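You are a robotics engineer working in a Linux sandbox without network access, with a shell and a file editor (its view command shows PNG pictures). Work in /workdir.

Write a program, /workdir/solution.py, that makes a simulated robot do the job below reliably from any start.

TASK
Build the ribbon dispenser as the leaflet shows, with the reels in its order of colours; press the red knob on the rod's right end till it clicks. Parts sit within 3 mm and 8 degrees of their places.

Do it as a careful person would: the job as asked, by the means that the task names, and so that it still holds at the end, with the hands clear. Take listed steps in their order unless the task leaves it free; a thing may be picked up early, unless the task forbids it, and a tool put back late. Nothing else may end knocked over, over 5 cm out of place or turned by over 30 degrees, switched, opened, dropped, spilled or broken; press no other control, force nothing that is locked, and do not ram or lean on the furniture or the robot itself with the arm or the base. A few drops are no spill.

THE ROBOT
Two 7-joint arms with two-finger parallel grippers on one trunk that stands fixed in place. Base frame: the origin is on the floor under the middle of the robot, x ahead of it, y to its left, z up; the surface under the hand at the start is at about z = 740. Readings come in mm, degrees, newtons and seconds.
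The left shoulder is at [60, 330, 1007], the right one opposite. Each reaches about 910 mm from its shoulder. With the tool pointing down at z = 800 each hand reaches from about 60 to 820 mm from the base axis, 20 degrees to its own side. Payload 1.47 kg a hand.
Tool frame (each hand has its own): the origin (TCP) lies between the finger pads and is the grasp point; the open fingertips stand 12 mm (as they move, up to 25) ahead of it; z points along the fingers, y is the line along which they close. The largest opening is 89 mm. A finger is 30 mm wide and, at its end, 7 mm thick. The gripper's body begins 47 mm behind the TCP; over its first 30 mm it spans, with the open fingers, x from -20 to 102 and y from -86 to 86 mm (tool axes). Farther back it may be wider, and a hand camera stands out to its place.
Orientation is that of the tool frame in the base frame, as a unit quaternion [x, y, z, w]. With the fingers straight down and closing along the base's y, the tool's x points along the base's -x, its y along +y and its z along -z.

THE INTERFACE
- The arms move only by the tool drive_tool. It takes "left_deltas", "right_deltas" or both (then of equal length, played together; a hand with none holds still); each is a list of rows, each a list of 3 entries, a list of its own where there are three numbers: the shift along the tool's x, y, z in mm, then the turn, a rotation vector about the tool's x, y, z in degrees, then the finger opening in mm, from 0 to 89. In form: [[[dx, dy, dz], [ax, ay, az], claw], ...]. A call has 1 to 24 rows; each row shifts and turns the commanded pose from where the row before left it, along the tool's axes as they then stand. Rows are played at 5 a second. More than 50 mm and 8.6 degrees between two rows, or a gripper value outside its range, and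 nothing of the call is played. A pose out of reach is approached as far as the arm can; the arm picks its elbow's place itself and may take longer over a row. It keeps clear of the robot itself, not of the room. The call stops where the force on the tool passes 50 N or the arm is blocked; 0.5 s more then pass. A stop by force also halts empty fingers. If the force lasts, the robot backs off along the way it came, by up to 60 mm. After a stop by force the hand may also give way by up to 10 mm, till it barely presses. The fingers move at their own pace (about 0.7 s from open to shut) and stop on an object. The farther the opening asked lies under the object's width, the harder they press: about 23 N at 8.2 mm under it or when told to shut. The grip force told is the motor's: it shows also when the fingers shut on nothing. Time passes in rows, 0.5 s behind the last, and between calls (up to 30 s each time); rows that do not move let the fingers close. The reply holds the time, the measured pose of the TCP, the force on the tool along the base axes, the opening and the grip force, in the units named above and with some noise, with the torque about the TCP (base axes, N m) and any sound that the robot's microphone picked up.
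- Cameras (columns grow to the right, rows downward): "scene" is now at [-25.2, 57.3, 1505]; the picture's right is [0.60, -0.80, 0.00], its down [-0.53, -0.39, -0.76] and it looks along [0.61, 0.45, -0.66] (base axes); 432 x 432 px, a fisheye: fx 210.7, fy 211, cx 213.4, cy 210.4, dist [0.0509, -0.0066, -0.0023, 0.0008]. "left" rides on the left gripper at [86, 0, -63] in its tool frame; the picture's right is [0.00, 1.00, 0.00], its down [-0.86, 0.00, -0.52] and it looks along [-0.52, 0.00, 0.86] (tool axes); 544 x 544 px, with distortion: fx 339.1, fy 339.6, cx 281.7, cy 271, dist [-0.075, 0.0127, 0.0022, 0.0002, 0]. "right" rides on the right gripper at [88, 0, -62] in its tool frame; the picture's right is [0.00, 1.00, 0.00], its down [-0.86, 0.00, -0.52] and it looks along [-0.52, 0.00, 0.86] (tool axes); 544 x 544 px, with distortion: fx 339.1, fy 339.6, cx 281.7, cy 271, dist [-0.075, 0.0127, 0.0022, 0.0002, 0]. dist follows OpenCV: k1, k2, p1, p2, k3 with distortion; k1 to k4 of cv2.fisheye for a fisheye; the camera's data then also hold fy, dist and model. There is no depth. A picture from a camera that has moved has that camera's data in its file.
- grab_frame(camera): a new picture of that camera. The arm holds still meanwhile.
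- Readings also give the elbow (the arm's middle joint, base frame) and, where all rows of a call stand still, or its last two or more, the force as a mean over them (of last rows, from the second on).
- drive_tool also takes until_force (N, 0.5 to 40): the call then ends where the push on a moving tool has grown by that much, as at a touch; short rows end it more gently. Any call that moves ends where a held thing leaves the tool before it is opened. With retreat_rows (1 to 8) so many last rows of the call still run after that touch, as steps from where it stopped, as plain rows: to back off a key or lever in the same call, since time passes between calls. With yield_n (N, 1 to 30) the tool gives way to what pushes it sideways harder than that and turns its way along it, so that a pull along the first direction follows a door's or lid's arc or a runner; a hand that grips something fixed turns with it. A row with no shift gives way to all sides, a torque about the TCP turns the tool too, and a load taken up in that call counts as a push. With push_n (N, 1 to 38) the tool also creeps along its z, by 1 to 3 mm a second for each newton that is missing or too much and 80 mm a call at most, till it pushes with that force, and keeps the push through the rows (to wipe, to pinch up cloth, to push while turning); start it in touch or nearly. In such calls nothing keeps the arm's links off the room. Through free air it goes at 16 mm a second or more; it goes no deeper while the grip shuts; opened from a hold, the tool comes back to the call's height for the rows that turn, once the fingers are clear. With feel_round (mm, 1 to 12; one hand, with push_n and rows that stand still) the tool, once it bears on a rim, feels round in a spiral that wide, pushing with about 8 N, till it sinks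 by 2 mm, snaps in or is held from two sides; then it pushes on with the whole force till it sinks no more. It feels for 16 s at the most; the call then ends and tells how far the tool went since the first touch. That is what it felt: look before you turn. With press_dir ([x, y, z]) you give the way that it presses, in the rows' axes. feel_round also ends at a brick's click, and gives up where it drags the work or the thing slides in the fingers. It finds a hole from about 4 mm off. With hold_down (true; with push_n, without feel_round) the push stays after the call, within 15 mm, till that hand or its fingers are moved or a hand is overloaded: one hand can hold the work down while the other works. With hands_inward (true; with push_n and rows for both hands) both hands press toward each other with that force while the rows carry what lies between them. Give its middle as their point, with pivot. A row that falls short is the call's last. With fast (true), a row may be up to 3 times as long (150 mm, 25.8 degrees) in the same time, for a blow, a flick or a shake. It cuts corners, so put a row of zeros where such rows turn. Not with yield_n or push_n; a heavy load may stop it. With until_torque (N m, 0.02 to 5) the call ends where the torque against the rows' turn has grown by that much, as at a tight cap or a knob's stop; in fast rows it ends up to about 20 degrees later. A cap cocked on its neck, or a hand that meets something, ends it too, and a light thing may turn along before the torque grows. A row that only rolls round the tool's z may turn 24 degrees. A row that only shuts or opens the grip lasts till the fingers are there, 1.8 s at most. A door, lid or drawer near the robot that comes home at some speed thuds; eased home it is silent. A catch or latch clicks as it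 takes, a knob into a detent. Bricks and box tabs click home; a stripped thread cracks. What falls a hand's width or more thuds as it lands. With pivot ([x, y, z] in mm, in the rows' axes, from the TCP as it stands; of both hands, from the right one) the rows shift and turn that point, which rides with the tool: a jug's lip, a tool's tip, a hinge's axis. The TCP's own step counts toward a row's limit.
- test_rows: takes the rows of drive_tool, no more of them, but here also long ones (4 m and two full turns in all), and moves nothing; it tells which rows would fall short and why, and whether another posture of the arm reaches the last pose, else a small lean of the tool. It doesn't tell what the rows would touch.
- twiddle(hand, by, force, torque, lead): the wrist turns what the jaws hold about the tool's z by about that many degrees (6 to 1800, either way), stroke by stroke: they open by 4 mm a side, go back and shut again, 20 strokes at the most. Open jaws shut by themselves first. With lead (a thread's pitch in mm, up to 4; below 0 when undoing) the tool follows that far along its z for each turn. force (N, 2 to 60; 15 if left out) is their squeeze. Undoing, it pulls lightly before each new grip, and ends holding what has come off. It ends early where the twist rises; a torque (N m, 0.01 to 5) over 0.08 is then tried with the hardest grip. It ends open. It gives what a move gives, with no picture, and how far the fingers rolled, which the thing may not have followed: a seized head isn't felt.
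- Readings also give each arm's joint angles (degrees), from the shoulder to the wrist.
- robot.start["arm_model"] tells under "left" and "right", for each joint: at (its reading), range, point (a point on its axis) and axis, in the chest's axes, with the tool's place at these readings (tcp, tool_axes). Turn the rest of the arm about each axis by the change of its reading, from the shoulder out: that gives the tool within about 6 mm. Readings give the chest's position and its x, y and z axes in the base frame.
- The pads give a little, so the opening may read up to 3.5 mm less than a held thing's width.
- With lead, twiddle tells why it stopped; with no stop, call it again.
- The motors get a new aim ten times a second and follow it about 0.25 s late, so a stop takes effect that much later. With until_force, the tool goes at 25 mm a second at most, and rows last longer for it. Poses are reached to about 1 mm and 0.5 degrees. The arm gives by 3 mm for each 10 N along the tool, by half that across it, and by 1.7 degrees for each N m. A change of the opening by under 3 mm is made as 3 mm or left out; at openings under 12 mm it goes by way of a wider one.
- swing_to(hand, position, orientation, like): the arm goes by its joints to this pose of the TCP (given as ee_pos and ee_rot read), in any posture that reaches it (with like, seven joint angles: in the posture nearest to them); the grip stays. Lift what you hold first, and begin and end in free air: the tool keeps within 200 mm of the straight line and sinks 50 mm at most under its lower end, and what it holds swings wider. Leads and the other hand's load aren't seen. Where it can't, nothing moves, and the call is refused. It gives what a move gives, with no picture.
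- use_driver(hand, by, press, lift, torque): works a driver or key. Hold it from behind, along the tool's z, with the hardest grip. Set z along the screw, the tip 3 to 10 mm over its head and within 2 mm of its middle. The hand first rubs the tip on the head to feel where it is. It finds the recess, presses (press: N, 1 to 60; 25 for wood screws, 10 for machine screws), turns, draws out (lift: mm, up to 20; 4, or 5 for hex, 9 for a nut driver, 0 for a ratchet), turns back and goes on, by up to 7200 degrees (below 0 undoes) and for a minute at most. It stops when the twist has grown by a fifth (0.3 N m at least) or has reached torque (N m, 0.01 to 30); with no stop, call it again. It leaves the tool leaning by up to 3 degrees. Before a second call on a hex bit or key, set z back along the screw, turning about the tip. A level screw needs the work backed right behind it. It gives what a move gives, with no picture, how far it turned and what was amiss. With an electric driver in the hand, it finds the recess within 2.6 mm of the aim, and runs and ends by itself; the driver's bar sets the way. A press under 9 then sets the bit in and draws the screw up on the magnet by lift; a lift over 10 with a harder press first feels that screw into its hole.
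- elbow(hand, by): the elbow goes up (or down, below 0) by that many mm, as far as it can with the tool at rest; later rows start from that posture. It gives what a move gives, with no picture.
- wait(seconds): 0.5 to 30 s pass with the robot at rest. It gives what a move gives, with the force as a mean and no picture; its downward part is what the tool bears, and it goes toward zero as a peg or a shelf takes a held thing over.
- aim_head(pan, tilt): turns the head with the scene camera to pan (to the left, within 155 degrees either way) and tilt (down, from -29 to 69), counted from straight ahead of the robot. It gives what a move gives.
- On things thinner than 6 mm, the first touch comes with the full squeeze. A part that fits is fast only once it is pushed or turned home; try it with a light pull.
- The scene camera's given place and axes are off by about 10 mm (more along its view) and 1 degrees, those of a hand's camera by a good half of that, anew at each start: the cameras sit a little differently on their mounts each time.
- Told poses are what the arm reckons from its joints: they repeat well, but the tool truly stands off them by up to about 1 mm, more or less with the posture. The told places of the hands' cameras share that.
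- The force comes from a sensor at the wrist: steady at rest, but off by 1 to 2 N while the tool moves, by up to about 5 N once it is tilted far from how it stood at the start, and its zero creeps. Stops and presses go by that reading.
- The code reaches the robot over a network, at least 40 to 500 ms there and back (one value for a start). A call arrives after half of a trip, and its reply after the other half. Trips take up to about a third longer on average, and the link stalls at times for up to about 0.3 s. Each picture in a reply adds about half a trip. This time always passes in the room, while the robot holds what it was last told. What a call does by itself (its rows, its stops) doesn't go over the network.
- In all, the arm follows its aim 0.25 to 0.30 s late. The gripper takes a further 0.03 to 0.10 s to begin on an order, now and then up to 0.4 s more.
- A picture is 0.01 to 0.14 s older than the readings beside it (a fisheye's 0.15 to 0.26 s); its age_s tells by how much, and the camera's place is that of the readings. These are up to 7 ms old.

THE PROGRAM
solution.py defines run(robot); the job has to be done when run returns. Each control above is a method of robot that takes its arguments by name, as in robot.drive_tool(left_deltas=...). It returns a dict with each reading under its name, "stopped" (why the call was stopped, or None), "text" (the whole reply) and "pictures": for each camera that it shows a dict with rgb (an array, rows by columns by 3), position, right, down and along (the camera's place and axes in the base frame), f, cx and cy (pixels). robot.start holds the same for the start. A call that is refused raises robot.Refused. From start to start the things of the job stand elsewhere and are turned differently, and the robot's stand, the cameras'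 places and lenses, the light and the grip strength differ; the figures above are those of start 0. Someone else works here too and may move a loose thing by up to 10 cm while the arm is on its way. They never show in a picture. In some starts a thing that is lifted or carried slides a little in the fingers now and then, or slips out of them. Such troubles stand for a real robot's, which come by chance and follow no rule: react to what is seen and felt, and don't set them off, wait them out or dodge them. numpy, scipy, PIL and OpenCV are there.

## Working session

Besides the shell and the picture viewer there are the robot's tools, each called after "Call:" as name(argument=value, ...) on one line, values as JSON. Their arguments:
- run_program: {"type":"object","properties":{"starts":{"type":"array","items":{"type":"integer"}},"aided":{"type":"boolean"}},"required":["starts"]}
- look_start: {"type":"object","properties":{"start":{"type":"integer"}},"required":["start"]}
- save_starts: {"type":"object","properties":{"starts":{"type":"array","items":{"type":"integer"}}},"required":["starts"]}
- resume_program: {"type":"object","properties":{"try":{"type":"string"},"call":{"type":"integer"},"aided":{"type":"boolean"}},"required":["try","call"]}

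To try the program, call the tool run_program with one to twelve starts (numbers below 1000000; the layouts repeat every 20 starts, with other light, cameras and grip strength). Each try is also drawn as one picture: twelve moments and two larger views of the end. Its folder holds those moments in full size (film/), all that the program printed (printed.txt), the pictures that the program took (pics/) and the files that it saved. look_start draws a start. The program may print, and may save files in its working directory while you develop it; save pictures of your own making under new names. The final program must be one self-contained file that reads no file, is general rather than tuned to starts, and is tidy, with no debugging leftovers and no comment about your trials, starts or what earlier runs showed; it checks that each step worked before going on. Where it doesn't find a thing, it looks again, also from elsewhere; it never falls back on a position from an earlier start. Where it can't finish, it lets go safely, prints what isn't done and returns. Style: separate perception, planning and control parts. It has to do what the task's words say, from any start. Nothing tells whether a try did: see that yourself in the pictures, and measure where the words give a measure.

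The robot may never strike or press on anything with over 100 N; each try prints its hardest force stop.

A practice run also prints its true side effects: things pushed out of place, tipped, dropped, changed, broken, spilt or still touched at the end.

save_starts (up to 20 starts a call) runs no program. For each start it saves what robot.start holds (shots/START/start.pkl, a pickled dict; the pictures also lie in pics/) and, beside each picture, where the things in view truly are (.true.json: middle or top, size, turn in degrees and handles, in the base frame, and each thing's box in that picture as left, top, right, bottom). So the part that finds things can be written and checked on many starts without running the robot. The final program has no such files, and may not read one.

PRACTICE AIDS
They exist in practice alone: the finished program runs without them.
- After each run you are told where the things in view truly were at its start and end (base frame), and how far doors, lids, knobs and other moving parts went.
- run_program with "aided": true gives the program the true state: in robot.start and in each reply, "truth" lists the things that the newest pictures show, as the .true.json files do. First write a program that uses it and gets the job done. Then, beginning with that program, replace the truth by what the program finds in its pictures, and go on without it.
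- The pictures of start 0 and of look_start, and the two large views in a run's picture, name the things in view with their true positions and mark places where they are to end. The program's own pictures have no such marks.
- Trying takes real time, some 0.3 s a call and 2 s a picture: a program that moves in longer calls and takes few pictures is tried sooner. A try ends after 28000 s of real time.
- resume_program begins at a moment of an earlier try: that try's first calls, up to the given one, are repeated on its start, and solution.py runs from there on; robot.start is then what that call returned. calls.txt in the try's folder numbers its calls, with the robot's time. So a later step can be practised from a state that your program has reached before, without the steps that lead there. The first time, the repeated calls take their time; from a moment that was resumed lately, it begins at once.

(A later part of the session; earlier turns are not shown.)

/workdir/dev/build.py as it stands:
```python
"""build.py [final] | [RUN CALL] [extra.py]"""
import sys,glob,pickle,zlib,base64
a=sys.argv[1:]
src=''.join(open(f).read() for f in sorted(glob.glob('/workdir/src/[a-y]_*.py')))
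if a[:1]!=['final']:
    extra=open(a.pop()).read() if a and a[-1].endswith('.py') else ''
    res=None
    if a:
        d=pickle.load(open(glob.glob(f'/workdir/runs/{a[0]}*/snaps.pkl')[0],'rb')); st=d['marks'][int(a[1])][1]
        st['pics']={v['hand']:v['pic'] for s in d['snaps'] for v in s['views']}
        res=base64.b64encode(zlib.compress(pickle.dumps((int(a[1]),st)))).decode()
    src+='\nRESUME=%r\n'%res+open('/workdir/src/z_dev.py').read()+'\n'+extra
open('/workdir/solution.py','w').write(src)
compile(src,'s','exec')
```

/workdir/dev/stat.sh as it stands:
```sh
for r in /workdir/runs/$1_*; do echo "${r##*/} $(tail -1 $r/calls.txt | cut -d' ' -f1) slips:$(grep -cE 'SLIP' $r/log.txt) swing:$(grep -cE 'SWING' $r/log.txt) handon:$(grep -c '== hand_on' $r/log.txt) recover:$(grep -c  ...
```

Call:
run_program(starts=[177,141,133,160,145,156,166,167,168,169], aided=true)

```text
start 177: the program ran to its end; ended at 849 s after 489 calls; force stops 0; side effects: none; picture: runs/036_start177/film.png
truly, at the start (base frame, mm): dispenser board middle [639.0, 86.0, 750.0], turned -80.0 degrees; end cheek middle [465.0, -148.0, 771.0], turned -21.0 degrees; reel divider middle [435.0, -120.0, 771.0], turned -21.0 degrees; reel divider middle [506.0, -148.0, 771.0], turned -21.0 degrees; reel divider middle [541.0, -162.0, 771.0], turned -21.0 degrees; reel divider middle [612.0, -190.0, 771.0], turned -21.0 degrees; end cheek middle [571.0, -190.0, 771.0], turned -21.0 degrees; ribbon reel middle [636.0, 259.0, 778.0], turned 5.0 degrees; ribbon reel middle [474.0, 246.0, 778.0], turned -175.0 degrees; ribbon reel middle [690.0, 263.0, 778.0], turned -175.0 degrees; ribbon reel middle [582.0, 255.0, 778.0], turned -175.0 degrees; ribbon reel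 middle [528.0, 250.0, 778.0], turned -175.0 degrees; reel rod middle [478.0, 79.0, 764.0], turned 151.0 degrees; guide bar middle [421.0, 107.0, 764.0], turned 151.0 degrees; rod knob middle [449.0, 92.0, 759.0], turned 151.0 degrees; upright holder middle [524.0, -155.0, 747.0], turned -21.0 degrees
truly, at the end (base frame, mm): dispenser board middle [610.0, 26.0, 750.0], turned -91.0 degrees; end cheek middle [605.0, -51.0, 771.0], turned -91.0 degrees; reel divider middle [622.0, 72.0, 771.0], turned -91.0 degrees; reel divider middle [621.0, 41.0, 771.0], turned -91.0 degrees; reel divider middle [621.0, 11.0, 771.0], turned -91.0 degrees; reel divider middle [620.0, -20.0, 771.0], turned -91.0 degrees; end cheek middle [607.0, 104.0, 771.0], turned -91.0 degrees; ribbon reel middle [622.0, 87.0, 784.0], turned 179.0 degrees; ribbon reel middle [621.0, 58.0, 784.0], turned -1.0 degrees; ribbon reel middle [621.0, 25.0, 784.0], turned -1.0 degrees; ribbon reel middle [620.0, -5.0, 784.0], turned 179.0 degrees; ribbon reel middle [620.0, -36.0, 784.0], turned -1.0 degrees; reel rod middle [620.0, 29.0, 784.0], turned 179.0 degrees; guide bar middle [578.0, 27.0, 767.0], turned -1.0 degrees; rod knob middle [619.0, -65.0, 784.0], turned 177.0 degrees; bobbin middle [452.0, -420.0, 759.0], turned 90.0 degrees
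[489 849] end real 1300 cpu 130

start 141: the program ran to its end; ended at 807 s after 453 calls; force stops 0; side effects: none; picture: runs/036_start141/film.png
truly, at the start (base frame, mm): dispenser board middle [543.0, 64.0, 750.0], turned -71.0 degrees; end cheek middle [414.0, -155.0, 771.0], turned 6.0 degrees; reel divider middle [375.0, -144.0, 771.0], turned 6.0 degrees; reel divider middle [450.0, -136.0, 771.0], turned 6.0 degrees; reel divider middle [488.0, -131.0, 771.0], turned 6.0 degrees; reel divider middle [563.0, -123.0, 771.0], turned 6.0 degrees; end cheek middle [527.0, -142.0, 771.0], turned 6.0 degrees; ribbon reel middle [571.0, 263.0, 778.0], turned -10.0 degrees; ribbon reel middle [412.0, 292.0, 778.0], turned 170.0 degrees; ribbon reel middle [625.0, 254.0, 778.0], turned 170.0 degrees; ribbon reel middle [518.0, 273.0, 778.0], turned 170.0 degrees; ribbon reel middle [465.0, 282.0, 778.0], turned 170.0 degrees; reel rod middle [417.0, 101.0, 764.0], turned -166.0 degrees; guide bar middle [356.0, 83.0, 764.0], turned -166.0 degrees; rod knob middle [387.0, 90.0, 759.0], turned -166.0 degrees; upright holder middle [469.0, -134.0, 747.0], turned 6.0 degrees
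truly, at the end (base frame, mm): dispenser board middle [544.0, 65.0, 750.0], turned -71.0 degrees; end cheek middle [566.0, -9.0, 771.0], turned -71.0 degrees; reel divider middle [539.0, 112.0, 771.0], turned -71.0 degrees; reel divider middle [549.0, 83.0, 771.0], turned -71.0 degrees; reel divider middle [560.0, 54.0, 771.0], turned -71.0 degrees; reel divider middle [570.0, 25.0, 771.0], turned -70.0 degrees; end cheek middle [514.0, 137.0, 771.0], turned -71.0 degrees; ribbon reel middle [534.0, 125.0, 784.0], turned -161.0 degrees; ribbon reel middle [544.0, 96.0, 784.0], turned -161.0 degrees; ribbon reel middle [555.0, 67.0, 784.0], turned -162.0 degrees; ribbon reel middle [565.0, 39.0, 784.0], turned 19.0 degrees; ribbon reel middle [575.0, 10.0, 784.0], turned -161.0 degrees; reel rod middle [553.0, 72.0, 783.0], turned -160.0 degrees; guide bar middle [515.0, 54.0, 767.0], turned 19.0 degrees; rod knob middle [585.0, -17.0, 783.0], turned 21.0 degrees; bobbin middle [352.0, -370.0, 759.0], turned 90.0 degrees
[453 807] end real 1199 cpu 121

start 133: the program ran to its end; ended at 1054 s after 521 calls; force stops 0; side effects: none; picture: runs/036_start133/film.png
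truly, at the start (base frame, mm): dispenser board middle [503.0, 47.0, 750.0], turned -88.0 degrees; end cheek middle [380.0, -161.0, 771.0], turned -7.0 degrees; reel divider middle [344.0, -141.0, 771.0], turned -7.0 degrees; reel divider middle [420.0, -150.0, 771.0], turned -7.0 degrees; reel divider middle [457.0, -155.0, 771.0], turned -7.0 degrees; reel divider middle [533.0, -164.0, 771.0], turned -7.0 degrees; end cheek middle [493.0, -175.0, 771.0], turned -7.0 degrees; ribbon reel middle [448.0, 234.0, 778.0], turned 7.0 degrees; ribbon reel middle [287.0, 215.0, 778.0], turned -173.0 degrees; ribbon reel middle [502.0, 240.0, 778.0], turned -173.0 degrees; ribbon reel middle [395.0, 228.0, 778.0], turned -173.0 degrees; ribbon reel middle [341.0, 221.0, 778.0], turned -173.0 degrees; reel rod middle [325.0, 13.0, 764.0], turned -165.0 degrees; guide bar middle [264.0, -7.0, 764.0], turned -165.0 degrees; rod knob middle [295.0, 2.0, 759.0], turned -165.0 degrees; upright holder middle [438.0, -153.0, 747.0], turned -7.0 degrees
truly, at the end (base frame, mm): dispenser board middle [505.0, 45.0, 750.0], turned -89.0 degrees; end cheek middle [502.0, -32.0, 771.0], turned -89.0 degrees; reel divider middle [516.0, 92.0, 771.0], turned -89.0 degrees; reel divider middle [516.0, 61.0, 771.0], turned -89.0 degrees; reel divider middle [517.0, 29.0, 771.0], turned -89.0 degrees; reel divider middle [517.0, -1.0, 771.0], turned -89.0 degrees; end cheek middle [500.0, 123.0, 771.0], turned -90.0 degrees; ribbon reel middle [515.0, 106.0, 784.0], turned -179.0 degrees; ribbon reel middle [516.0, 75.0, 784.0], turned -179.0 degrees; ribbon reel middle [516.0, 44.0, 784.0], turned 1.0 degrees; ribbon reel middle [517.0, 14.0, 784.0], turned -179.0 degrees; ribbon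 reel middle [517.0, -17.0, 784.0], turned -179.0 degrees; reel rod middle [516.0, 49.0, 784.0], turned -179.0 degrees; guide bar middle [474.0, 46.0, 767.0], turned 1.0 degrees; rod knob middle [517.0, -45.0, 784.0], turned 1.0 degrees; bobbin middle [302.0, -420.0, 759.0], turned 90.0 degrees
truly, parts that move: teal mailer right lid wing turns from 90 (shut) to 0 (open) degrees: 0 at the start, 0 to 0 on the way, 0 at the end
[521 1054] end real 1488 cpu 141

start 160: the program ran to its end; ended at 901 s after 509 calls; force stops 0; side effects: none; picture: runs/036_start160/film.png
truly, at the start (base frame, mm): dispenser board middle [458.0, 187.0, 750.0], turned 71.0 degrees; end cheek middle [352.0, -88.0, 771.0], turned -5.0 degrees; reel divider middle [316.0, -70.0, 771.0], turned -5.0 degrees; reel divider middle [392.0, -77.0, 771.0], turned -5.0 degrees; reel divider middle [429.0, -80.0, 771.0], turned -5.0 degrees; reel divider middle [505.0, -87.0, 771.0], turned -5.0 degrees; end cheek middle [466.0, -98.0, 771.0], turned -5.0 degrees; ribbon reel middle [527.0, 353.0, 778.0], turned -3.0 degrees; ribbon reel middle [365.0, 363.0, 778.0], turned 177.0 degrees; ribbon reel middle [581.0, 350.0, 778.0], turned 177.0 degrees; ribbon reel middle [473.0, 357.0, 778.0], turned 177.0 degrees; ribbon reel middle [419.0, 360.0, 778.0], turned 177.0 degrees; reel rod middle [309.0, 137.0, 764.0], turned -177.0 degrees; guide bar middle [245.0, 130.0, 764.0], turned -177.0 degrees; rod knob middle [277.0, 132.0, 759.0], turned -177.0 degrees; upright holder middle [411.0, -78.0, 747.0], turned -5.0 degrees
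truly, at the end (base frame, mm): dispenser board middle [457.0, 167.0, 750.0], turned -81.0 degrees; end cheek middle [465.0, 90.0, 771.0], turned -81.0 degrees; reel divider middle [461.0, 214.0, 771.0], turned 98.0 degrees; reel divider middle [466.0, 184.0, 771.0], turned -81.0 degrees; reel divider middle [470.0, 153.0, 771.0], turned -81.0 degrees; reel divider middle [475.0, 123.0, 771.0], turned -82.0 degrees; end cheek middle [441.0, 243.0, 771.0], turned -81.0 degrees; ribbon reel middle [459.0, 228.0, 784.0], turned -171.0 degrees; ribbon reel middle [463.0, 198.0, 784.0], turned -172.0 degrees; ribbon reel middle [468.0, 169.0, 784.0], turned -56.0 degrees; ribbon reel middle [472.0, 138.0, 784.0], turned 9.0 degrees; ribbon reel middle [477.0, 106.0, 784.0], turned -171.0 degrees; reel rod middle [467.0, 171.0, 784.0], turned -172.0 degrees; guide bar middle [426.0, 163.0, 767.0], turned -171.0 degrees; rod knob middle [481.0, 78.0, 784.0], turned 68.0 degrees; teal mailer right wall top middle [347.0, 518.0, 741.0], turned to -0.0 degrees (shut 90.0, open 0.0)
truly, parts that move: teal mailer right inner wall turns from 90 (shut) to 0 (open) degrees: -0 at the start, -0 to -0 on the way, -0 at the end; teal mailer right lid wing turns from 90 (shut) to 0 (open) degrees: 0 at the start, 0 to 0 on the way, 0 at the end; teal mailer right wall top turns from 90 (shut) to 0 (open) degrees: -0 at the start, -0 to -0 on the way, -0 at the end
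[509 901] end real 1334 cpu 141

start 145: the program ran to its end; ended at 824 s after 496 calls; force stops 0; side effects: none; picture: runs/036_start145/film.png
truly, at the start (base frame, mm): dispenser board middle [496.0, 69.0, 750.0], turned 84.0 degrees; end cheek middle [400.0, -172.0, 771.0], turned -6.0 degrees; reel divider middle [364.0, -153.0, 771.0], turned -6.0 degrees; reel divider middle [440.0, -161.0, 771.0], turned -6.0 degrees; reel divider middle [478.0, -166.0, 771.0], turned -6.0 degrees; reel divider middle [553.0, -174.0, 771.0], turned -6.0 degrees; end cheek middle [514.0, -185.0, 771.0], turned -6.0 degrees; ribbon reel middle [508.0, 214.0, 778.0], turned -4.0 degrees; ribbon reel middle [347.0, 226.0, 778.0], turned 176.0 degrees; ribbon reel middle [562.0, 210.0, 778.0], turned 176.0 degrees; ribbon reel middle [455.0, 218.0, 778.0], turned 176.0 degrees; ribbon reel middle [401.0, 222.0, 778.0], turned 176.0 degrees; reel rod middle [381.0, 17.0, 764.0], turned -170.0 degrees; guide bar middle [319.0, 2.0, 764.0], turned -170.0 degrees; rod knob middle [350.0, 8.0, 759.0], turned -169.0 degrees; reel holder middle [455.0, 218.0, 747.0], turned -4.0 degrees
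truly, at the end (base frame, mm): dispenser board middle [495.0, 69.0, 750.0], turned -91.0 degrees; end cheek middle [490.0, -8.0, 771.0], turned -91.0 degrees; reel divider middle [507.0, 116.0, 771.0], turned -91.0 degrees; reel divider middle [507.0, 85.0, 771.0], turned -91.0 degrees; reel divider middle [506.0, 53.0, 771.0], turned -91.0 degrees; reel divider middle [506.0, 22.0, 771.0], turned -91.0 degrees; end cheek middle [493.0, 147.0, 771.0], turned -91.0 degrees; ribbon reel middle [507.0, 131.0, 784.0], turned 179.0 degrees; ribbon reel middle [507.0, 99.0, 784.0], turned 179.0 degrees; ribbon reel middle [506.0, 69.0, 784.0], turned 165.0 degrees; ribbon reel middle [506.0, 38.0, 784.0], turned 179.0 degrees; ribbon reel middle [505.0, 7.0, 784.0], turned 179.0 degrees; reel rod middle [506.0, 71.0, 783.0], turned 179.0 degrees; guide bar middle [464.0, 70.0, 767.0], turned -1.0 degrees; rod knob middle [505.0, -22.0, 783.0], turned 176.0 degrees; bobbin middle [352.0, -420.0, 759.0], turned 90.0 degrees
truly, parts that move: teal mailer right inner wall turns from 90 (shut) to 0 (open) degrees: -0 at the start, -0 to -0 on the way, -0 at the end; teal mailer right back ear turns from 90 (shut) to 0 (open) degrees: 0 at the start, 0 to 0 on the way, 0 at the end
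[496 824] end real 1264 cpu 140

start 156: the program ran to its end; ended at 931 s after 465 calls; force stops 0; side effects: none; picture: runs/036_start156/film.png
truly, at the start (base frame, mm): dispenser board middle [473.0, 139.0, 750.0], turned -76.0 degrees; end cheek middle [362.0, -103.0, 771.0], turned -2.0 degrees; reel divider middle [324.0, -87.0, 771.0], turned -2.0 degrees; reel divider middle [400.0, -89.0, 771.0], turned -2.0 degrees; reel divider middle [438.0, -91.0, 771.0], turned -2.0 degrees; reel divider middle [514.0, -94.0, 771.0], turned -2.0 degrees; end cheek middle [475.0, -107.0, 771.0], turned -2.0 degrees; ribbon reel middle [495.0, 295.0, 778.0], turned -1.0 degrees; ribbon reel middle [334.0, 299.0, 778.0], turned 179.0 degrees; ribbon reel middle [549.0, 294.0, 778.0], turned 179.0 degrees; ribbon reel middle [441.0, 297.0, 778.0], turned 179.0 degrees; ribbon reel middle [387.0, 298.0, 778.0], turned 179.0 degrees; reel rod middle [343.0, 112.0, 764.0], turned 171.0 degrees; guide bar middle [279.0, 119.0, 764.0], turned 171.0 degrees; rod knob middle [311.0, 114.0, 759.0], turned 171.0 degrees; upright holder middle [419.0, -90.0, 747.0], turned -2.0 degrees
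truly, at the end (base frame, mm): dispenser board middle [475.0, 139.0, 750.0], turned -75.0 degrees; end cheek middle [491.0, 63.0, 771.0], turned -75.0 degrees; reel divider middle [473.0, 186.0, 771.0], turned -75.0 degrees; reel divider middle [481.0, 157.0, 771.0], turned -75.0 degrees; reel divider middle [489.0, 127.0, 771.0], turned -75.0 degrees; reel divider middle [497.0, 97.0, 771.0], turned -75.0 degrees; end cheek middle [451.0, 213.0, 771.0], turned -75.0 degrees; ribbon reel middle [470.0, 200.0, 784.0], turned -165.0 degrees; ribbon reel middle [478.0, 171.0, 784.0], turned -165.0 degrees; ribbon reel middle [486.0, 140.0, 784.0], turned 56.0 degrees; ribbon reel middle [494.0, 111.0, 784.0], turned 15.0 degrees; ribbon reel middle [501.0, 81.0, 784.0], turned -165.0 degrees; reel rod middle [484.0, 144.0, 783.0], turned -165.0 degrees; guide bar middle [445.0, 131.0, 767.0], turned 15.0 degrees; rod knob middle [508.0, 54.0, 783.0], turned -165.0 degrees; bobbin middle [302.0, -370.0, 759.0], turned 90.0 degrees
truly, parts that move: teal mailer right lid wing turns from 90 (shut) to 0 (open) degrees: 0 at the start, 0 to 0 on the way, 0 at the end; teal mailer right inner wall turns from 90 (shut) to 0 (open) degrees: -0 at the start, -0 to -0 on the way, -0 at the end; teal mailer right wall top turns from 90 (shut) to 0 (open) degrees: -0 at the start, -0 to -0 on the way, -0 at the end
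[465 931] end real 1380 cpu 131

start 166: the program ran to its end; ended at 964 s after 544 calls; force stops 0; side effects: none; picture: runs/036_start166/film.png
truly, at the start (base frame, mm): dispenser board middle [645.0, 24.0, 750.0], turned -74.0 degrees; end cheek middle [475.0, -171.0, 771.0], turned -15.0 degrees; reel divider middle [442.0, -147.0, 771.0], turned -15.0 degrees; reel divider middle [515.0, -166.0, 771.0], turned -15.0 degrees; reel divider middle [552.0, -176.0, 771.0], turned -15.0 degrees; reel divider middle [625.0, -196.0, 771.0], turned -15.0 degrees; end cheek middle [585.0, -201.0, 771.0], turned -15.0 degrees; ribbon reel middle [616.0, 226.0, 778.0], turned 0.0 degrees; ribbon reel middle [454.0, 227.0, 778.0], turned 180.0 degrees; ribbon reel middle [670.0, 226.0, 778.0], turned 180.0 degrees; ribbon reel middle [562.0, 226.0, 778.0], turned 180.0 degrees; ribbon reel middle [508.0, 227.0, 778.0], turned 180.0 degrees; reel rod middle [526.0, 56.0, 764.0], turned -172.0 degrees; guide bar middle [463.0, 44.0, 764.0], turned -172.0 degrees; rod knob middle [495.0, 48.0, 759.0], turned -172.0 degrees; rod holder middle [494.0, 48.0, 752.0], turned -82.0 degrees
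truly, at the end (base frame, mm): dispenser board middle [615.0, 22.0, 750.0], turned -81.0 degrees; end cheek middle [623.0, -55.0, 771.0], turned -81.0 degrees; reel divider middle [619.0, 69.0, 771.0], turned 99.0 degrees; reel divider middle [624.0, 39.0, 771.0], turned -81.0 degrees; reel divider middle [628.0, 8.0, 771.0], turned -81.0 degrees; reel divider middle [633.0, -22.0, 771.0], turned -81.0 degrees; end cheek middle [599.0, 98.0, 771.0], turned -81.0 degrees; ribbon reel middle [617.0, 83.0, 784.0], turned -171.0 degrees; ribbon reel middle [621.0, 53.0, 784.0], turned -171.0 degrees; ribbon reel middle [626.0, 22.0, 784.0], turned 9.0 degrees; ribbon reel middle [631.0, -8.0, 784.0], turned 14.0 degrees; ribbon reel middle [635.0, -39.0, 784.0], turned 9.0 degrees; reel rod middle [625.0, 26.0, 784.0], turned -171.0 degrees; guide bar middle [584.0, 16.0, 767.0], turned 9.0 degrees; rod knob middle [640.0, -66.0, 784.0], turned 9.0 degrees; bobbin middle [452.0, -420.0, 759.0], turned 90.0 degrees
truly, parts that move: teal mailer right front ear turns from 90 (shut) to 0 (open) degrees: -0 at the start, -0 to -0 on the way, -0 at the end
[544 964] end real 1439 cpu 180

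start 167: the program ran to its end; ended at 932 s after 485 calls; force stops 0; side effects: none; picture: runs/036_start167/film.png
truly, at the start (base frame, mm): dispenser board middle [470.0, -11.0, 750.0], turned 60.0 degrees; end cheek middle [320.0, -192.0, 771.0], turned -6.0 degrees; reel divider middle [284.0, -173.0, 771.0], turned -6.0 degrees; reel divider middle [360.0, -180.0, 771.0], turned -6.0 degrees; reel divider middle [398.0, -184.0, 771.0], turned -6.0 degrees; reel divider middle [473.0, -192.0, 771.0], turned -6.0 degrees; end cheek middle [434.0, -203.0, 771.0], turned -6.0 degrees; ribbon reel middle [431.0, 149.0, 778.0], turned -4.0 degrees; ribbon reel middle [269.0, 161.0, 778.0], turned 176.0 degrees; ribbon reel middle [485.0, 145.0, 778.0], turned 176.0 degrees; ribbon reel middle [377.0, 153.0, 778.0], turned 176.0 degrees; ribbon reel middle [323.0, 157.0, 778.0], turned 176.0 degrees; reel rod middle [332.0, 0.0, 764.0], turned -178.0 degrees; guide bar middle [268.0, -5.0, 764.0], turned -178.0 degrees; upright holder middle [379.0, -182.0, 747.0], turned -6.0 degrees; reel holder middle [377.0, 153.0, 747.0], turned -4.0 degrees
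truly, at the end (base frame, mm): dispenser board middle [470.0, -12.0, 750.0], turned -90.0 degrees; end cheek middle [466.0, -89.0, 771.0], turned -90.0 degrees; reel divider middle [482.0, 35.0, 771.0], turned -90.0 degrees; reel divider middle [481.0, 4.0, 771.0], turned -90.0 degrees; reel divider middle [481.0, -27.0, 771.0], turned -90.0 degrees; reel divider middle [481.0, -58.0, 771.0], turned -90.0 degrees; end cheek middle [466.0, 66.0, 771.0], turned -90.0 degrees; ribbon reel middle [481.0, 50.0, 784.0], turned 180.0 degrees; ribbon reel middle [481.0, 18.0, 784.0], turned 180.0 degrees; ribbon reel middle [481.0, -12.0, 784.0], turned 145.0 degrees; ribbon reel middle [481.0, -43.0, 784.0], turned 180.0 degrees; ribbon reel middle [481.0, -73.0, 784.0], turned 180.0 degrees; reel rod middle [480.0, -9.0, 784.0], turned 180.0 degrees; guide bar middle [439.0, -12.0, 767.0], turned 0.0 degrees; rod knob middle [480.0, -103.0, 784.0], turned 4.0 degrees; bobbin middle [302.0, -470.0, 759.0], turned 90.0 degrees
truly, parts that move: teal mailer lid turns from 90 (shut) to 0 (open) degrees: -0 at the start, -0 to -0 on the way, -0 at the end; teal mailer right inner wall turns from 90 (shut) to 0 (open) degrees: -0 at the start, -0 to -0 on the way, -0 at the end; teal mailer right back ear turns from 90 (shut) to 0 (open) degrees: 0 at the start, 0 to 0 on the way, 0 at the end; teal mailer right lid wing turns from 90 (shut) to 0 (open) degrees: 0 at the start, 0 to 0 on the way, 0 at the end
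[485 932] end real 1349 cpu 139

start 168: the program ran to its end; ended at 1001 s after 520 calls; force stops 0; side effects: none; picture: runs/036_start168/film.png
truly, at the start (base frame, mm): dispenser board middle [539.0, -49.0, 750.0], turned -99.0 degrees; end cheek middle [440.0, -252.0, 771.0], turned -11.0 degrees; reel divider middle [406.0, -230.0, 771.0], turned -11.0 degrees; reel divider middle [480.0, -245.0, 771.0], turned -11.0 degrees; reel divider middle [518.0, -253.0, 771.0], turned -11.0 degrees; reel divider middle [592.0, -268.0, 771.0], turned -11.0 degrees; end cheek middle [552.0, -275.0, 771.0], turned -11.0 degrees; ribbon reel middle [529.0, 128.0, 778.0], turned -10.0 degrees; ribbon reel middle [369.0, 155.0, 778.0], turned 170.0 degrees; ribbon reel middle [582.0, 119.0, 778.0], turned 170.0 degrees; ribbon reel middle [476.0, 137.0, 778.0], turned 170.0 degrees; ribbon reel middle [423.0, 146.0, 778.0], turned 170.0 degrees; reel rod middle [372.0, -47.0, 764.0], turned 178.0 degrees; guide bar middle [308.0, -48.0, 764.0], turned 178.0 degrees; rod knob middle [340.0, -49.0, 759.0], turned 178.0 degrees; reel holder middle [476.0, 137.0, 747.0], turned -10.0 degrees
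truly, at the end (base frame, mm): dispenser board middle [539.0, -49.0, 750.0], turned -99.0 degrees; end cheek middle [522.0, -125.0, 771.0], turned -100.0 degrees; reel divider middle [557.0, -5.0, 771.0], turned -99.0 degrees; reel divider middle [552.0, -35.0, 771.0], turned -100.0 degrees; reel divider middle [547.0, -66.0, 771.0], turned -100.0 degrees; reel divider middle [542.0, -97.0, 771.0], turned -100.0 degrees; end cheek middle [547.0, 28.0, 771.0], turned -100.0 degrees; ribbon reel middle [560.0, 11.0, 784.0], turned 171.0 degrees; ribbon reel middle [554.0, -20.0, 784.0], turned 171.0 degrees; ribbon reel middle [549.0, -51.0, 784.0], turned -178.0 degrees; ribbon reel middle [544.0, -81.0, 784.0], turned 173.0 degrees; ribbon reel middle [539.0, -112.0, 784.0], turned -9.0 degrees; reel rod middle [549.0, -48.0, 783.0], turned 171.0 degrees; guide bar middle [508.0, -43.0, 767.0], turned -9.0 degrees; rod knob middle [534.0, -141.0, 783.0], turned 169.0 degrees; bobbin middle [352.0, -520.0, 759.0], turned 90.0 degrees
truly, parts that move: teal mailer back wall turns from 90 (shut) to 0 (open) degrees: -0 at the start, -0 to -0 on the way, -0 at the end; teal mailer right wall top turns from 90 (shut) to 0 (open) degrees: -0 at the start, -0 to -0 on the way, -0 at the end; teal mailer right inner wall turns from 90 (shut) to 0 (open) degrees: -0 at the start, -0 to -0 on the way, -0 at the end; teal mailer right lid wing turns from 90 (shut) to 0 (open) degrees: 0 at the start, 0 to 0 on the way, 0 at the end
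[520 1001] end real 1456 cpu 141

start 169: the program ran to its end; ended at 1032 s after 482 calls; force stops 0; side effects: none; picture: runs/036_start169/film.png
truly, at the start (base frame, mm): dispenser board middle [479.0, 35.0, 750.0], turned 161.0 degrees; end cheek middle [414.0, -195.0, 771.0], turned -5.0 degrees; reel divider middle [377.0, -177.0, 771.0], turned -5.0 degrees; reel divider middle [453.0, -184.0, 771.0], turned -5.0 degrees; reel divider middle [491.0, -187.0, 771.0], turned -5.0 degrees; reel divider middle [567.0, -194.0, 771.0], turned -5.0 degrees; end cheek middle [527.0, -205.0, 771.0], turned -5.0 degrees; ribbon reel middle [455.0, 178.0, 778.0], turned -14.0 degrees; ribbon reel middle [297.0, 217.0, 778.0], turned 166.0 degrees; ribbon reel middle [507.0, 164.0, 778.0], turned 166.0 degrees; ribbon reel middle [402.0, 191.0, 778.0], turned 166.0 degrees; ribbon reel middle [350.0, 204.0, 778.0], turned 166.0 degrees; reel rod middle [328.0, -25.0, 764.0], turned -168.0 degrees; guide bar middle [266.0, -41.0, 764.0], turned -168.0 degrees; rod knob middle [297.0, -34.0, 759.0], turned -168.0 degrees; upright holder middle [472.0, -185.0, 747.0], turned -5.0 degrees
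truly, at the end (base frame, mm): dispenser board middle [480.0, 14.0, 750.0], turned -90.0 degrees; end cheek middle [476.0, -63.0, 771.0], turned -90.0 degrees; reel divider middle [491.0, 61.0, 771.0], turned -90.0 degrees; reel divider middle [491.0, 30.0, 771.0], turned -90.0 degrees; reel divider middle [491.0, -1.0, 771.0], turned -90.0 degrees; reel divider middle [491.0, -32.0, 771.0], turned -90.0 degrees; end cheek middle [476.0, 92.0, 771.0], turned -90.0 degrees; ribbon reel middle [490.0, 77.0, 784.0], turned -180.0 degrees; ribbon reel middle [491.0, 45.0, 784.0], turned 0.0 degrees; ribbon reel middle [491.0, 14.0, 784.0], turned 0.0 degrees; ribbon reel middle [491.0, -16.0, 784.0], turned -179.0 degrees; ribbon reel middle [491.0, -49.0, 784.0], turned -180.0 degrees; reel rod middle [490.0, 17.0, 783.0], turned -180.0 degrees; guide bar middle [449.0, 15.0, 767.0], turned 0.0 degrees; rod knob middle [491.0, -77.0, 783.0], turned 179.0 degrees; bobbin middle [302.0, -470.0, 759.0], turned 90.0 degrees
truly, parts that move: teal mailer right inner wall turns from 90 (shut) to 0 (open) degrees: -0 at the start, -0 to -0 on the way, -0 at the end; teal mailer right back ear turns from 90 (shut) to 0 (open) degrees: 0 at the start, 0 to 0 on the way, 0 at the end; teal mailer right lid wing turns from 90 (shut) to 0 (open) degrees: 0 at the start, 0 to 0 on the way, 0 at the end
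[482 1032] end real 1390 cpu 129
```

```bash
cd /workdir && python3 dev/t25.py 036; sh dev/stat.sh 036; for d in runs/036_start{177,141,133,156}; do grep -A8 "gauge.* bar " $d/log.txt | cut -c1-170; echo; done
```

```text
133 r true -1.3 seen -1.3 toolerr -0.0 [-0.08  0.07  2.2   0.    1.36  0.07] agree  0.61 0.65 pecks 2
141 l true 1.0 seen 0.3 toolerr 0.0 [-0.32 -0.05  2.01  0.    0.03 -0.22] agree  0.58 0.68 pecks 3
145 r true -0.2 seen -0.7 toolerr -0.2 [ 0.05  0.02  1.16 -0.   -0.34  0.09] agree  0.71 0.61 pecks 4
156 l true 0.0 seen 0.3 toolerr 0.2 [ 0.13 -0.06  0.73 -0.    0.38  0.09] agree  0.78 0.58 pecks 3
160 r true -1.0 seen -0.3 toolerr -0.1 [ 0.02  0.16  0.39 -0.    0.54 -0.09] agree  0.74 0.54 pecks 2
166 l true 1.0 seen 0.7 toolerr 0.0 [ 0.07  0.02  1.99  0.    0.14 -0.2 ] agree  0.50 0.72 pecks 5
167 l true 0.4 seen 0.9 toolerr -0.0 [ 0.19  0.06  0.73 -0.    0.02 -0.09] agree  0.70 0.60 pecks 3
168 r true -1.2 seen -0.0 toolerr -0.2 [0.37 0.05 0.67 0.   0.24 0.11] agree  0.61 0.62 pecks 2
169 r true -0.6 seen -0.9 toolerr -0.2 [ 0.03 -0.03  1.53 -0.   -0.06  0.04] agree  0.77 0.63 pecks 1
177 r true -0.2 seen -0.4 toolerr 0.0 [-0.15 -0.07  0.92 -0.    0.82  0.11] agree  0.68 0.61 pecks 2
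[-0.21 -0.14] [0.8  0.67] 0.5536825594584157
036_start133 521 slips:0 swing:0 handon:0 recover:0 search:0 false:0 recon:1 rodgauges:3 knobgauges:1 gauges:16 squeezes:4
036_start141 453 slips:0 swing:0 handon:0 recover:0 search:0 false:0 recon:0 rodgauges:1 knobgauges:1 gauges:14 squeezes:4
036_start145 496 slips:0 swing:0 handon:0 recover:0 search:0 false:0 recon:0 rodgauges:1 knobgauges:1 gauges:14 squeezes:4
036_start156 465 slips:0 swing:0 handon:0 recover:0 search:0 false:0 recon:0 rodgauges:1 knobgauges:1 gauges:14 squeezes:5
036_start160 509 slips:0 swing:0 handon:0 recover:0 search:0 false:0 recon:0 rodgauges:2 knobgauges:1 gauges:15 squeezes:4
036_start166 544 slips:0 swing:0 handon:1 recover:2 search:0 false:4 recon:8 rodgauges:1 knobgauges:1 gauges:14 squeezes:4
036_start167 485 slips:0 swing:0 handon:0 recover:0 search:0 false:0 recon:0 rodgauges:1 knobgauges:1 gauges:14 squeezes:4
036_start168 520 slips:1 swing:0 handon:1 recover:1 search:0 false:0 recon:1 rodgauges:1 knobgauges:1 gauges:14 squeezes:4
036_start169 482 slips:0 swing:0 handon:0 recover:0 search:0 false:0 recon:0 rodgauges:1 knobgauges:1 gauges:14 squeezes:4
036_start177 489 slips:0 swing:0 handon:0 recover:0 search:0 false:0 recon:0 rodgauges:1 knobgauges:1 gauges:14 squeezes:4
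[470 806] gauge [469, 470] bar True [-0.15 -0.07  0.92 -0.    0.82  0.11] agree 0.68 0.61
[471 809]   r 2 {'until_force': 4.0} p [544.1  27.8 828.8] e [ 0.2  0.7 -0.2 -0.2  0.2 -0.4] F [ 1.5  0.3 -0.4] w 7.8 
[472 814]   r 19 {'until_force': 4.0} p [566.   26.4 783.8] e [ 0.1 -0.5  2.8 -0.2  0.4  0. ] F [0.8 0.2 0.6] w 7.8 STOP stopped in row 19 (right hand): the force on the 
[473 814] follow [473] board True [609.8  27.4 740.1] yaw -90.6 moved [-0.88  0.89 -0.06] agree 0.80 slack [-0.1  -0.   -0.23  0.   -0.01 -0.  ]
[474 816]   r 2 {'until_force': 10} p [565.9  26.9 784.1] e [-0.1 -0.  -0.2 -0.1 -0.1 -0. ] F [ 1.4  0.3 -0.4] w 7.8 
[475 818]   r 3  p [565.9  26.8 784.1] e [-0.  -0.1 -0.1 -0.  -0.  -0. ] F [ 1.46  0.52 -0.2 ] w 12.7 
[476 819]   r 6  p [537.4  28.3 824.9] e [ 0.3  0.7 -0.1 -0.  -0.  -0. ] F [2.  0.6 0. ] w 12.7 
[477 819] follow [477] board True [609.6  28.2 740.1] yaw -90.9 moved [-0.78 -0.16 -0.29] agree 0.84 slack [ 0.13  0.    0.31  0.    0.01 -0.  ]
[477 819] sees [477] bar True [ 0.69  0.27 -0.18  0.    0.13  0.1 ] agree 0.84

[431 760] gauge [430, 431] bar True [-0.32 -0.05  2.01  0.    0.03 -0.22] agree 0.58 0.68
[432 764]   l 2 {'until_force': 4.0} p [481.9  43.4 828.6] e [-0.6  0.3  0.7 -0.2 -0.2  0.2] F [-0.1  0.8  0.1] w 7.6 
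[433 768]   l 19 {'until_force': 4.0} p [503.5  49.8 783.3] e [ 0.2 -0.5  3.4  0.2  0.3 -0.1] F [-0.7  0.6  1.4] w 7.6 STOP stopped in row 19 (left hand): the force on th
[434 768] follow [434] board True [543.2  64.7 739.9] yaw -70.6 moved [-0.47  0.16  0.19] agree 0.79 slack [-0.01  0.   -0.03  0.02 -0.03 -0.01]
[435 770]   l 2 {'until_force': 10} p [503.5  49.8 783.5] e [ 0.2 -0.5 -0.3 -0.  -0.  -0.2] F [-0.4  0.9  0.6] w 7.6 
[436 772]   l 2 {'until_force': 10} p [503.6  50.4 783.8] e [ 0.3  0.1  0.  -0.2  0.1 -0. ] F [-0.9  0.4  0.5] w 7.6 
[437 773]   l 3  p [503.3  50.4 784.2] e [-0.2  0.   0.4  0.1  0.  -0.1] F [-1.02  0.28  1.03] w 12.2 
[438 775]   l 6  p [476.5  41.2 824.9] e [ 0.3  0.4 -0.1 -0.1  0.   0.1] F [0.1 0.9 0.4] w 13.0 
[439 775] follow [439] board True [544.3  65.4 739.9] yaw -70.8 moved [-0.25  1.24 -0.21] agree 0.69 slack [-0.04  0.   -0.1   0.02 -0.03 -0.01]

[503 1005] gauge [502, 503] bar True [-0.08  0.07  2.2   0.    1.36  0.07] agree 0.61 0.65
[504 1010]   r 2 {'until_force': 4.0} p [440.   45.1 828.3] e [-0.6  0.1  0.7  0.1  0.1 -0.1] F [-0.5  1.1  1.3] w 7.6 
[505 1014]   r 19 {'until_force': 4.0} p [462.8  46.3 782.3] e [ 0.2  1.   2.7  0.1  0.6 -0.1] F [-0.9  0.8  2.5] w 7.6 STOP stopped in row 19 (right hand): the force on 
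[506 1014] follow [506] board True [504.3  45.8 739.7] yaw -89.2 moved [-0.37 -0.32 -0.13] agree 0.80 slack [-0.06  0.   -0.13  0.01  0.   -0.  ]
[507 1018]   r 2 {'until_force': 10} p [462.6  45.3 782.9] e [-0.2  0.   0.1  0.   0.   0. ] F [-0.2  1.2  1.4] w 7.6 
[508 1019]   r 3  p [462.4  46.3 782.9] e [-0.3  1.   0.   0.   0.   0. ] F [-1.35  1.16  1.89] w 12.3 
[509 1021]   r 6  p [434.5  45.9 823.8] e [ 0.7 -0.3 -0.1 -0.   0.   0. ] F [-0.5  1.1  1.5] w 12.3 
[510 1021] follow [510] board True [503.7  46.4 739.7] yaw -89.5 moved [-0.62 -0.63 -0.24] agree 0.82 slack [ 0.16  0.    0.35 -0.    0.03  0.  ]
[510 1021] sees [510] bar True [ 0.24  0.23 -0.24  0.    0.1   0.09] agree 0.76

[446 883] gauge [445, 446] bar True [ 0.13 -0.06  0.73 -0.    0.38  0.09] agree 0.78 0.58
[447 888]   l 2 {'until_force': 4.0} p [411.3 122.  828.2] e [-0.1 -0.4  0.2 -0.4  0.1 -0.1] F [ 0.2 -0.6  0.4] w 7.8 
[448 892]   l 19 {'until_force': 4.0} p [433.5 127.3 783.4] e [ 0.8 -0.6  3.4  0.3  0.3 -0.2] F [ 0.  -0.9  1.3] w 7.8 STOP stopped in row 19 (left hand): the force on th
[449 892] follow [449] board True [473.7 139.  739.9] yaw -75.5 moved [-0.26  0.12 -0.01] agree 0.78 slack [-0.02  0.   -0.04  0.   -0.01 -0.  ]
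[450 895]   l 2 {'until_force': 10} p [432.9 128.  783.4] e [-0.4 -0.1 -0.5  0.1 -0.1  0. ] F [ 0.4 -0.8  0.7] w 7.8 
[451 896]   l 2 {'until_force': 10} p [433.6 128.  784.4] e [ 0.3 -0.1  0.5  0.   0.   0. ] F [ 0.  -1.2  0.8] w 7.8 
[452 898]   l 3  p [433.4 127.8 784.5] e [-0.1 -0.2  0.3  0.   0.   0. ] F [-0.82 -0.93  1.05] w 12.6 
[453 900]   l 6  p [405.8 121.7 824.9] e [ 0.3  0.9 -0.4 -0.  -0.  -0. ] F [ 0.6 -0.5  0.4] w 12.9 
[454 900] follow [454] board True [475.2 139.6 739.9] yaw -75.7 moved [-0.24  1.59 -0.19] agree 0.65 slack [-0.08  0.   -0.17  0.02 -0.02 -0.01]
```

```bash
cd /workdir && grep -n -E "False|RECON|==|seek|SLIP|grasp" runs/036_start166/log.txt | cut -c1-215
```

```text
36:[52 73] == fetch cheek real 100 cpu 20
37:[52 73] grasp right cheek direct cost 1.7 tilt 0 w 6 24 hold [ -0.   0.  47.   0.   0. -90.]
38:[52 73] grasp right cheek direct cost 1.7 tilt 0 w 6 24 hold [ -0.   0.  47.   0.   0. -90.]
58:[73 108] RECONCILED 73 [ 1.9 -2.   0.8]
68:[79 117] == fetch cheek real 178 cpu 23
69:[79 117] grasp right cheek direct cost 4.1 tilt 12 w 6 24 hold [  0.  -2.  50.   9.   9. -90.]
70:[79 117] grasp right cheek direct cost 4.1 tilt 12 w 6 24 hold [  0.  -2.  50.   9.   9. -90.]
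90:[99 151] RECONCILED 99 [ 0.1 -4.1  0.3]
101:[106 162] == fetch divider real 257 cpu 28
102:[106 162] grasp right divider direct cost 4.0 tilt 12 w 6 24 hold [  0.  -1.  47.   9.   9. -90.]
103:[106 162] grasp right divider direct cost 4.0 tilt 12 w 6 24 hold [  0.  -1.  47.   9.   9. -90.]
121:[126 192] RECONCILED 126 [-0.1 -2.9  0.3]
131:[132 202] == fetch divider real 324 cpu 33
132:[132 202] grasp right divider direct cost 2.4 tilt 0 w 6 24 hold [ -0.   0.  47.   0.   0. -90.]
133:[132 202] grasp right divider direct cost 2.4 tilt 0 w 6 24 hold [ -0.   0.  47.   0.   0. -90.]
151:[151 228] RECONCILED 151 [ 0.1 -2.1  0.1]
161:[157 238] == fetch divider real 387 cpu 37
162:[157 238] grasp right divider direct cost 1.5 tilt 0 w 6 24 hold [ -0.   0.  47.   0.   0. -90.]
163:[157 238] grasp right divider direct cost 1.5 tilt 0 w 6 24 hold [ -0.   0.  47.   0.   0. -90.]
181:[176 264] RECONCILED 176 [-0.  -2.1  0.1]
191:[182 274] == fetch divider real 452 cpu 41
192:[182 274] grasp right divider direct cost 1.5 tilt 0 w 6 24 hold [ -0.   0.  47.   0.   0. -90.]
193:[182 274] grasp right divider direct cost 1.5 tilt 0 w 6 24 hold [ -0.   0.  47.   0.   0. -90.]
212:[202 301] RECONCILED 202 [ 0.2 -2.2  0.2]
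222:[208 311] == fetch reel real 529 cpu 45
223:[208 311] grasp left reel direct cost 5.6 tilt 0 w 56 70 hold [-0.  0.  5.  0.  0.  0.]
224:[208 311] grasp left reel direct cost 5.6 tilt 0 w 56 70 hold [-0.  0.  5.  0.  0.  0.]
254:[237 368] == fetch reel real 618 cpu 55
255:[237 368] grasp left reel direct cost 5.3 tilt 0 w 56 70 hold [-0.  0.  5.  0.  0.  0.]
256:[237 368] grasp left reel direct cost 5.3 tilt 0 w 56 70 hold [-0.  0.  5.  0.  0.  0.]
275:[258 415] RECONCILED 258 [-1.7 -0.6  0.6]
285:[264 426] == fetch reel real 694 cpu 68
286:[264 426] grasp left reel direct cost 4.6 tilt 0 w 56 70 hold [-0.  0.  5.  0.  0.  0.]
287:[264 426] grasp left reel direct cost 4.6 tilt 0 w 56 70 hold [-0.  0.  5.  0.  0.  0.]
317:[291 478] == fetch reel real 761 cpu 77
318:[291 478] grasp left reel direct cost 4.9 tilt 0 w 56 70 hold [-0.  0.  5.  0.  0.  0.]
319:[291 478] grasp left reel direct cost 4.9 tilt 0 w 56 70 hold [-0.  0.  5.  0.  0.  0.]
348:[318 522] == fetch reel real 826 cpu 87
349:[318 522] grasp left reel direct cost 10.1 tilt 10 w 56 70 hold [ -2.   0.   9.   0. -10.   0.]
350:[318 522] grasp left reel direct cost 10.1 tilt 10 w 56 70 hold [ -2.   0.   9.   0. -10.   0.]
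368:[337 562] RECONCILED 337 [-2.  -1.   0.5]
377:[343 573] sees [343] reel False [ 0.05 -0.06 -0.03 -0.   -0.16  0.14] agree 0.27
382:[347 581] == inspect real 912 cpu 105
388:[357 603] == fetch rod real 940 cpu 107
389:[357 603] grasp left rod direct cost 7.7 tilt 0 w 22 36 hold [-97.   0.   5.   0.   0.   0.]
390:[357 603] grasp left rod direct cost 7.7 tilt 0 w 22 36 hold [-97.   0.   5.   0.   0.   0.]
431:[398 670] == fetch knob real 1044 cpu 120
432:[398 670] grasp right knob direct cost 11.7 tilt 0 w 22 29 hold [  8.  -0.  16.   0.   0. 180.]
433:[398 670] grasp right knob direct cost 11.7 tilt 0 w 22 29 hold [  8.  -0.  16.   0.   0. 180.]
440:[404 688] follow [404] rod holder False [495.   48.2 740.2] yaw -82.0 moved [0. 0. 0.] agree 0.31 slack [ 0.    0.    0.1   0.    0.01 -0.  ]
441:[404 688] sees [404] knob False [-0.09  0.27  0.07 -0.    0.41 -0.23] agree 0.02
443:[405 690] grasp right knob direct cost 11.6 tilt 0 w 22 29 hold [  8.  -0.  16.   0.   0. 180.]
446:[408 692] sees [408] knob False [ 0.08 -0.2  -0.01 -0.    0.02 -0.72] agree 0.13
447:[408 692] == recover knob real 1070 cpu 124
456:[425 723] seek [414, 417, 422, 425] knob red True [499.7   2.1 759.1] x [ 0.18 -0.98 -0.  ] z [ 0. -0.  1.] agree 0.59 truth [499.   2. 759.]
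457:[425 723] == fetch knob real 1109 cpu 131
458:[425 723] grasp right knob direct cost 87.3 tilt 0 w 22 29 hold [  8.  -0.  19.   0.   0. 180.]
459:[425 723] grasp left knob rescue cost 18.5 tilt 0 w 19 33 hold [  0.  -0.  18.   0.   0. -90.]
460:[425 723] grasp left knob rescue cost 18.5 tilt 0 w 19 33 hold [  0.  -0.  18.   0.   0. -90.]
475:[438 771] == hand_on knob real 1173 cpu 152
476:[438 771] == recover knob real 1173 cpu 152
477:[438 771] == set_down real 1173 cpu 152
490:[458 805] seek [448, 451, 455, 458] knob red True [399.1  -2.1 749.9] x [ 0.18 -0.98  0.  ] z [-0.  0.  1.] agree 0.70 truth [398.  -2. 751.]
491:[458 805] == fetch knob real 1225 cpu 163
492:[458 805] grasp right knob direct cost 9.4 tilt 0 w 22 29 hold [  8.  -0.  19.   0.   0. 180.]
493:[458 805] grasp right knob direct cost 9.4 tilt 0 w 22 29 hold [  8.  -0.  19.   0.   0. 180.]
532:[502 886] == fetch bar real 1341 cpu 169
533:[502 886] grasp left bar direct cost 8.5 tilt 0 w 8 22 hold [-0.  0. 20.  0.  0.  0.]
534:[502 886] grasp left bar direct cost 8.5 tilt 0 w 8 22 hold [-0.  0. 20.  0.  0.  0.]
565:[532 935] == inspect real 1413 cpu 177
571:[542 956] == leave real 1434 cpu 180
```

```bash
cd /workdir && python3 dev/build.py final && cp solution.py final_v11.py && cp -r src src_v11 && diff final_v10.py final_v11.py; grep -n -E "open\(|pickle|truth|DEV|import " solution.py; awk 'length>120' solution.py | wc -l
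```

```text
2391a2392,2393
>                 if part.kind == "bar":
>                     self.centre(hand, tools[0])
2404a2407,2412
> 
>     def centre(self, hand, tool):
>         """Lines a hand up with this pose along the board, for a part that its seat does not guide that way."""
>         here, along = self.arms.pose(hand), self.board.pose()[:3, 0]
>         miss = (tool - here)[:3, 3] @ along
>         self.arms.trim(hand, shift(*miss * along + 0.5 * UP) @ here, 3 * UP)
6:import contextlib
7:import copy
8:import functools
9:import itertools
11:import cv2
12:import numpy as np
13:from scipy.spatial import cKDTree
14:from scipy.spatial.transform import Rotation
0
```

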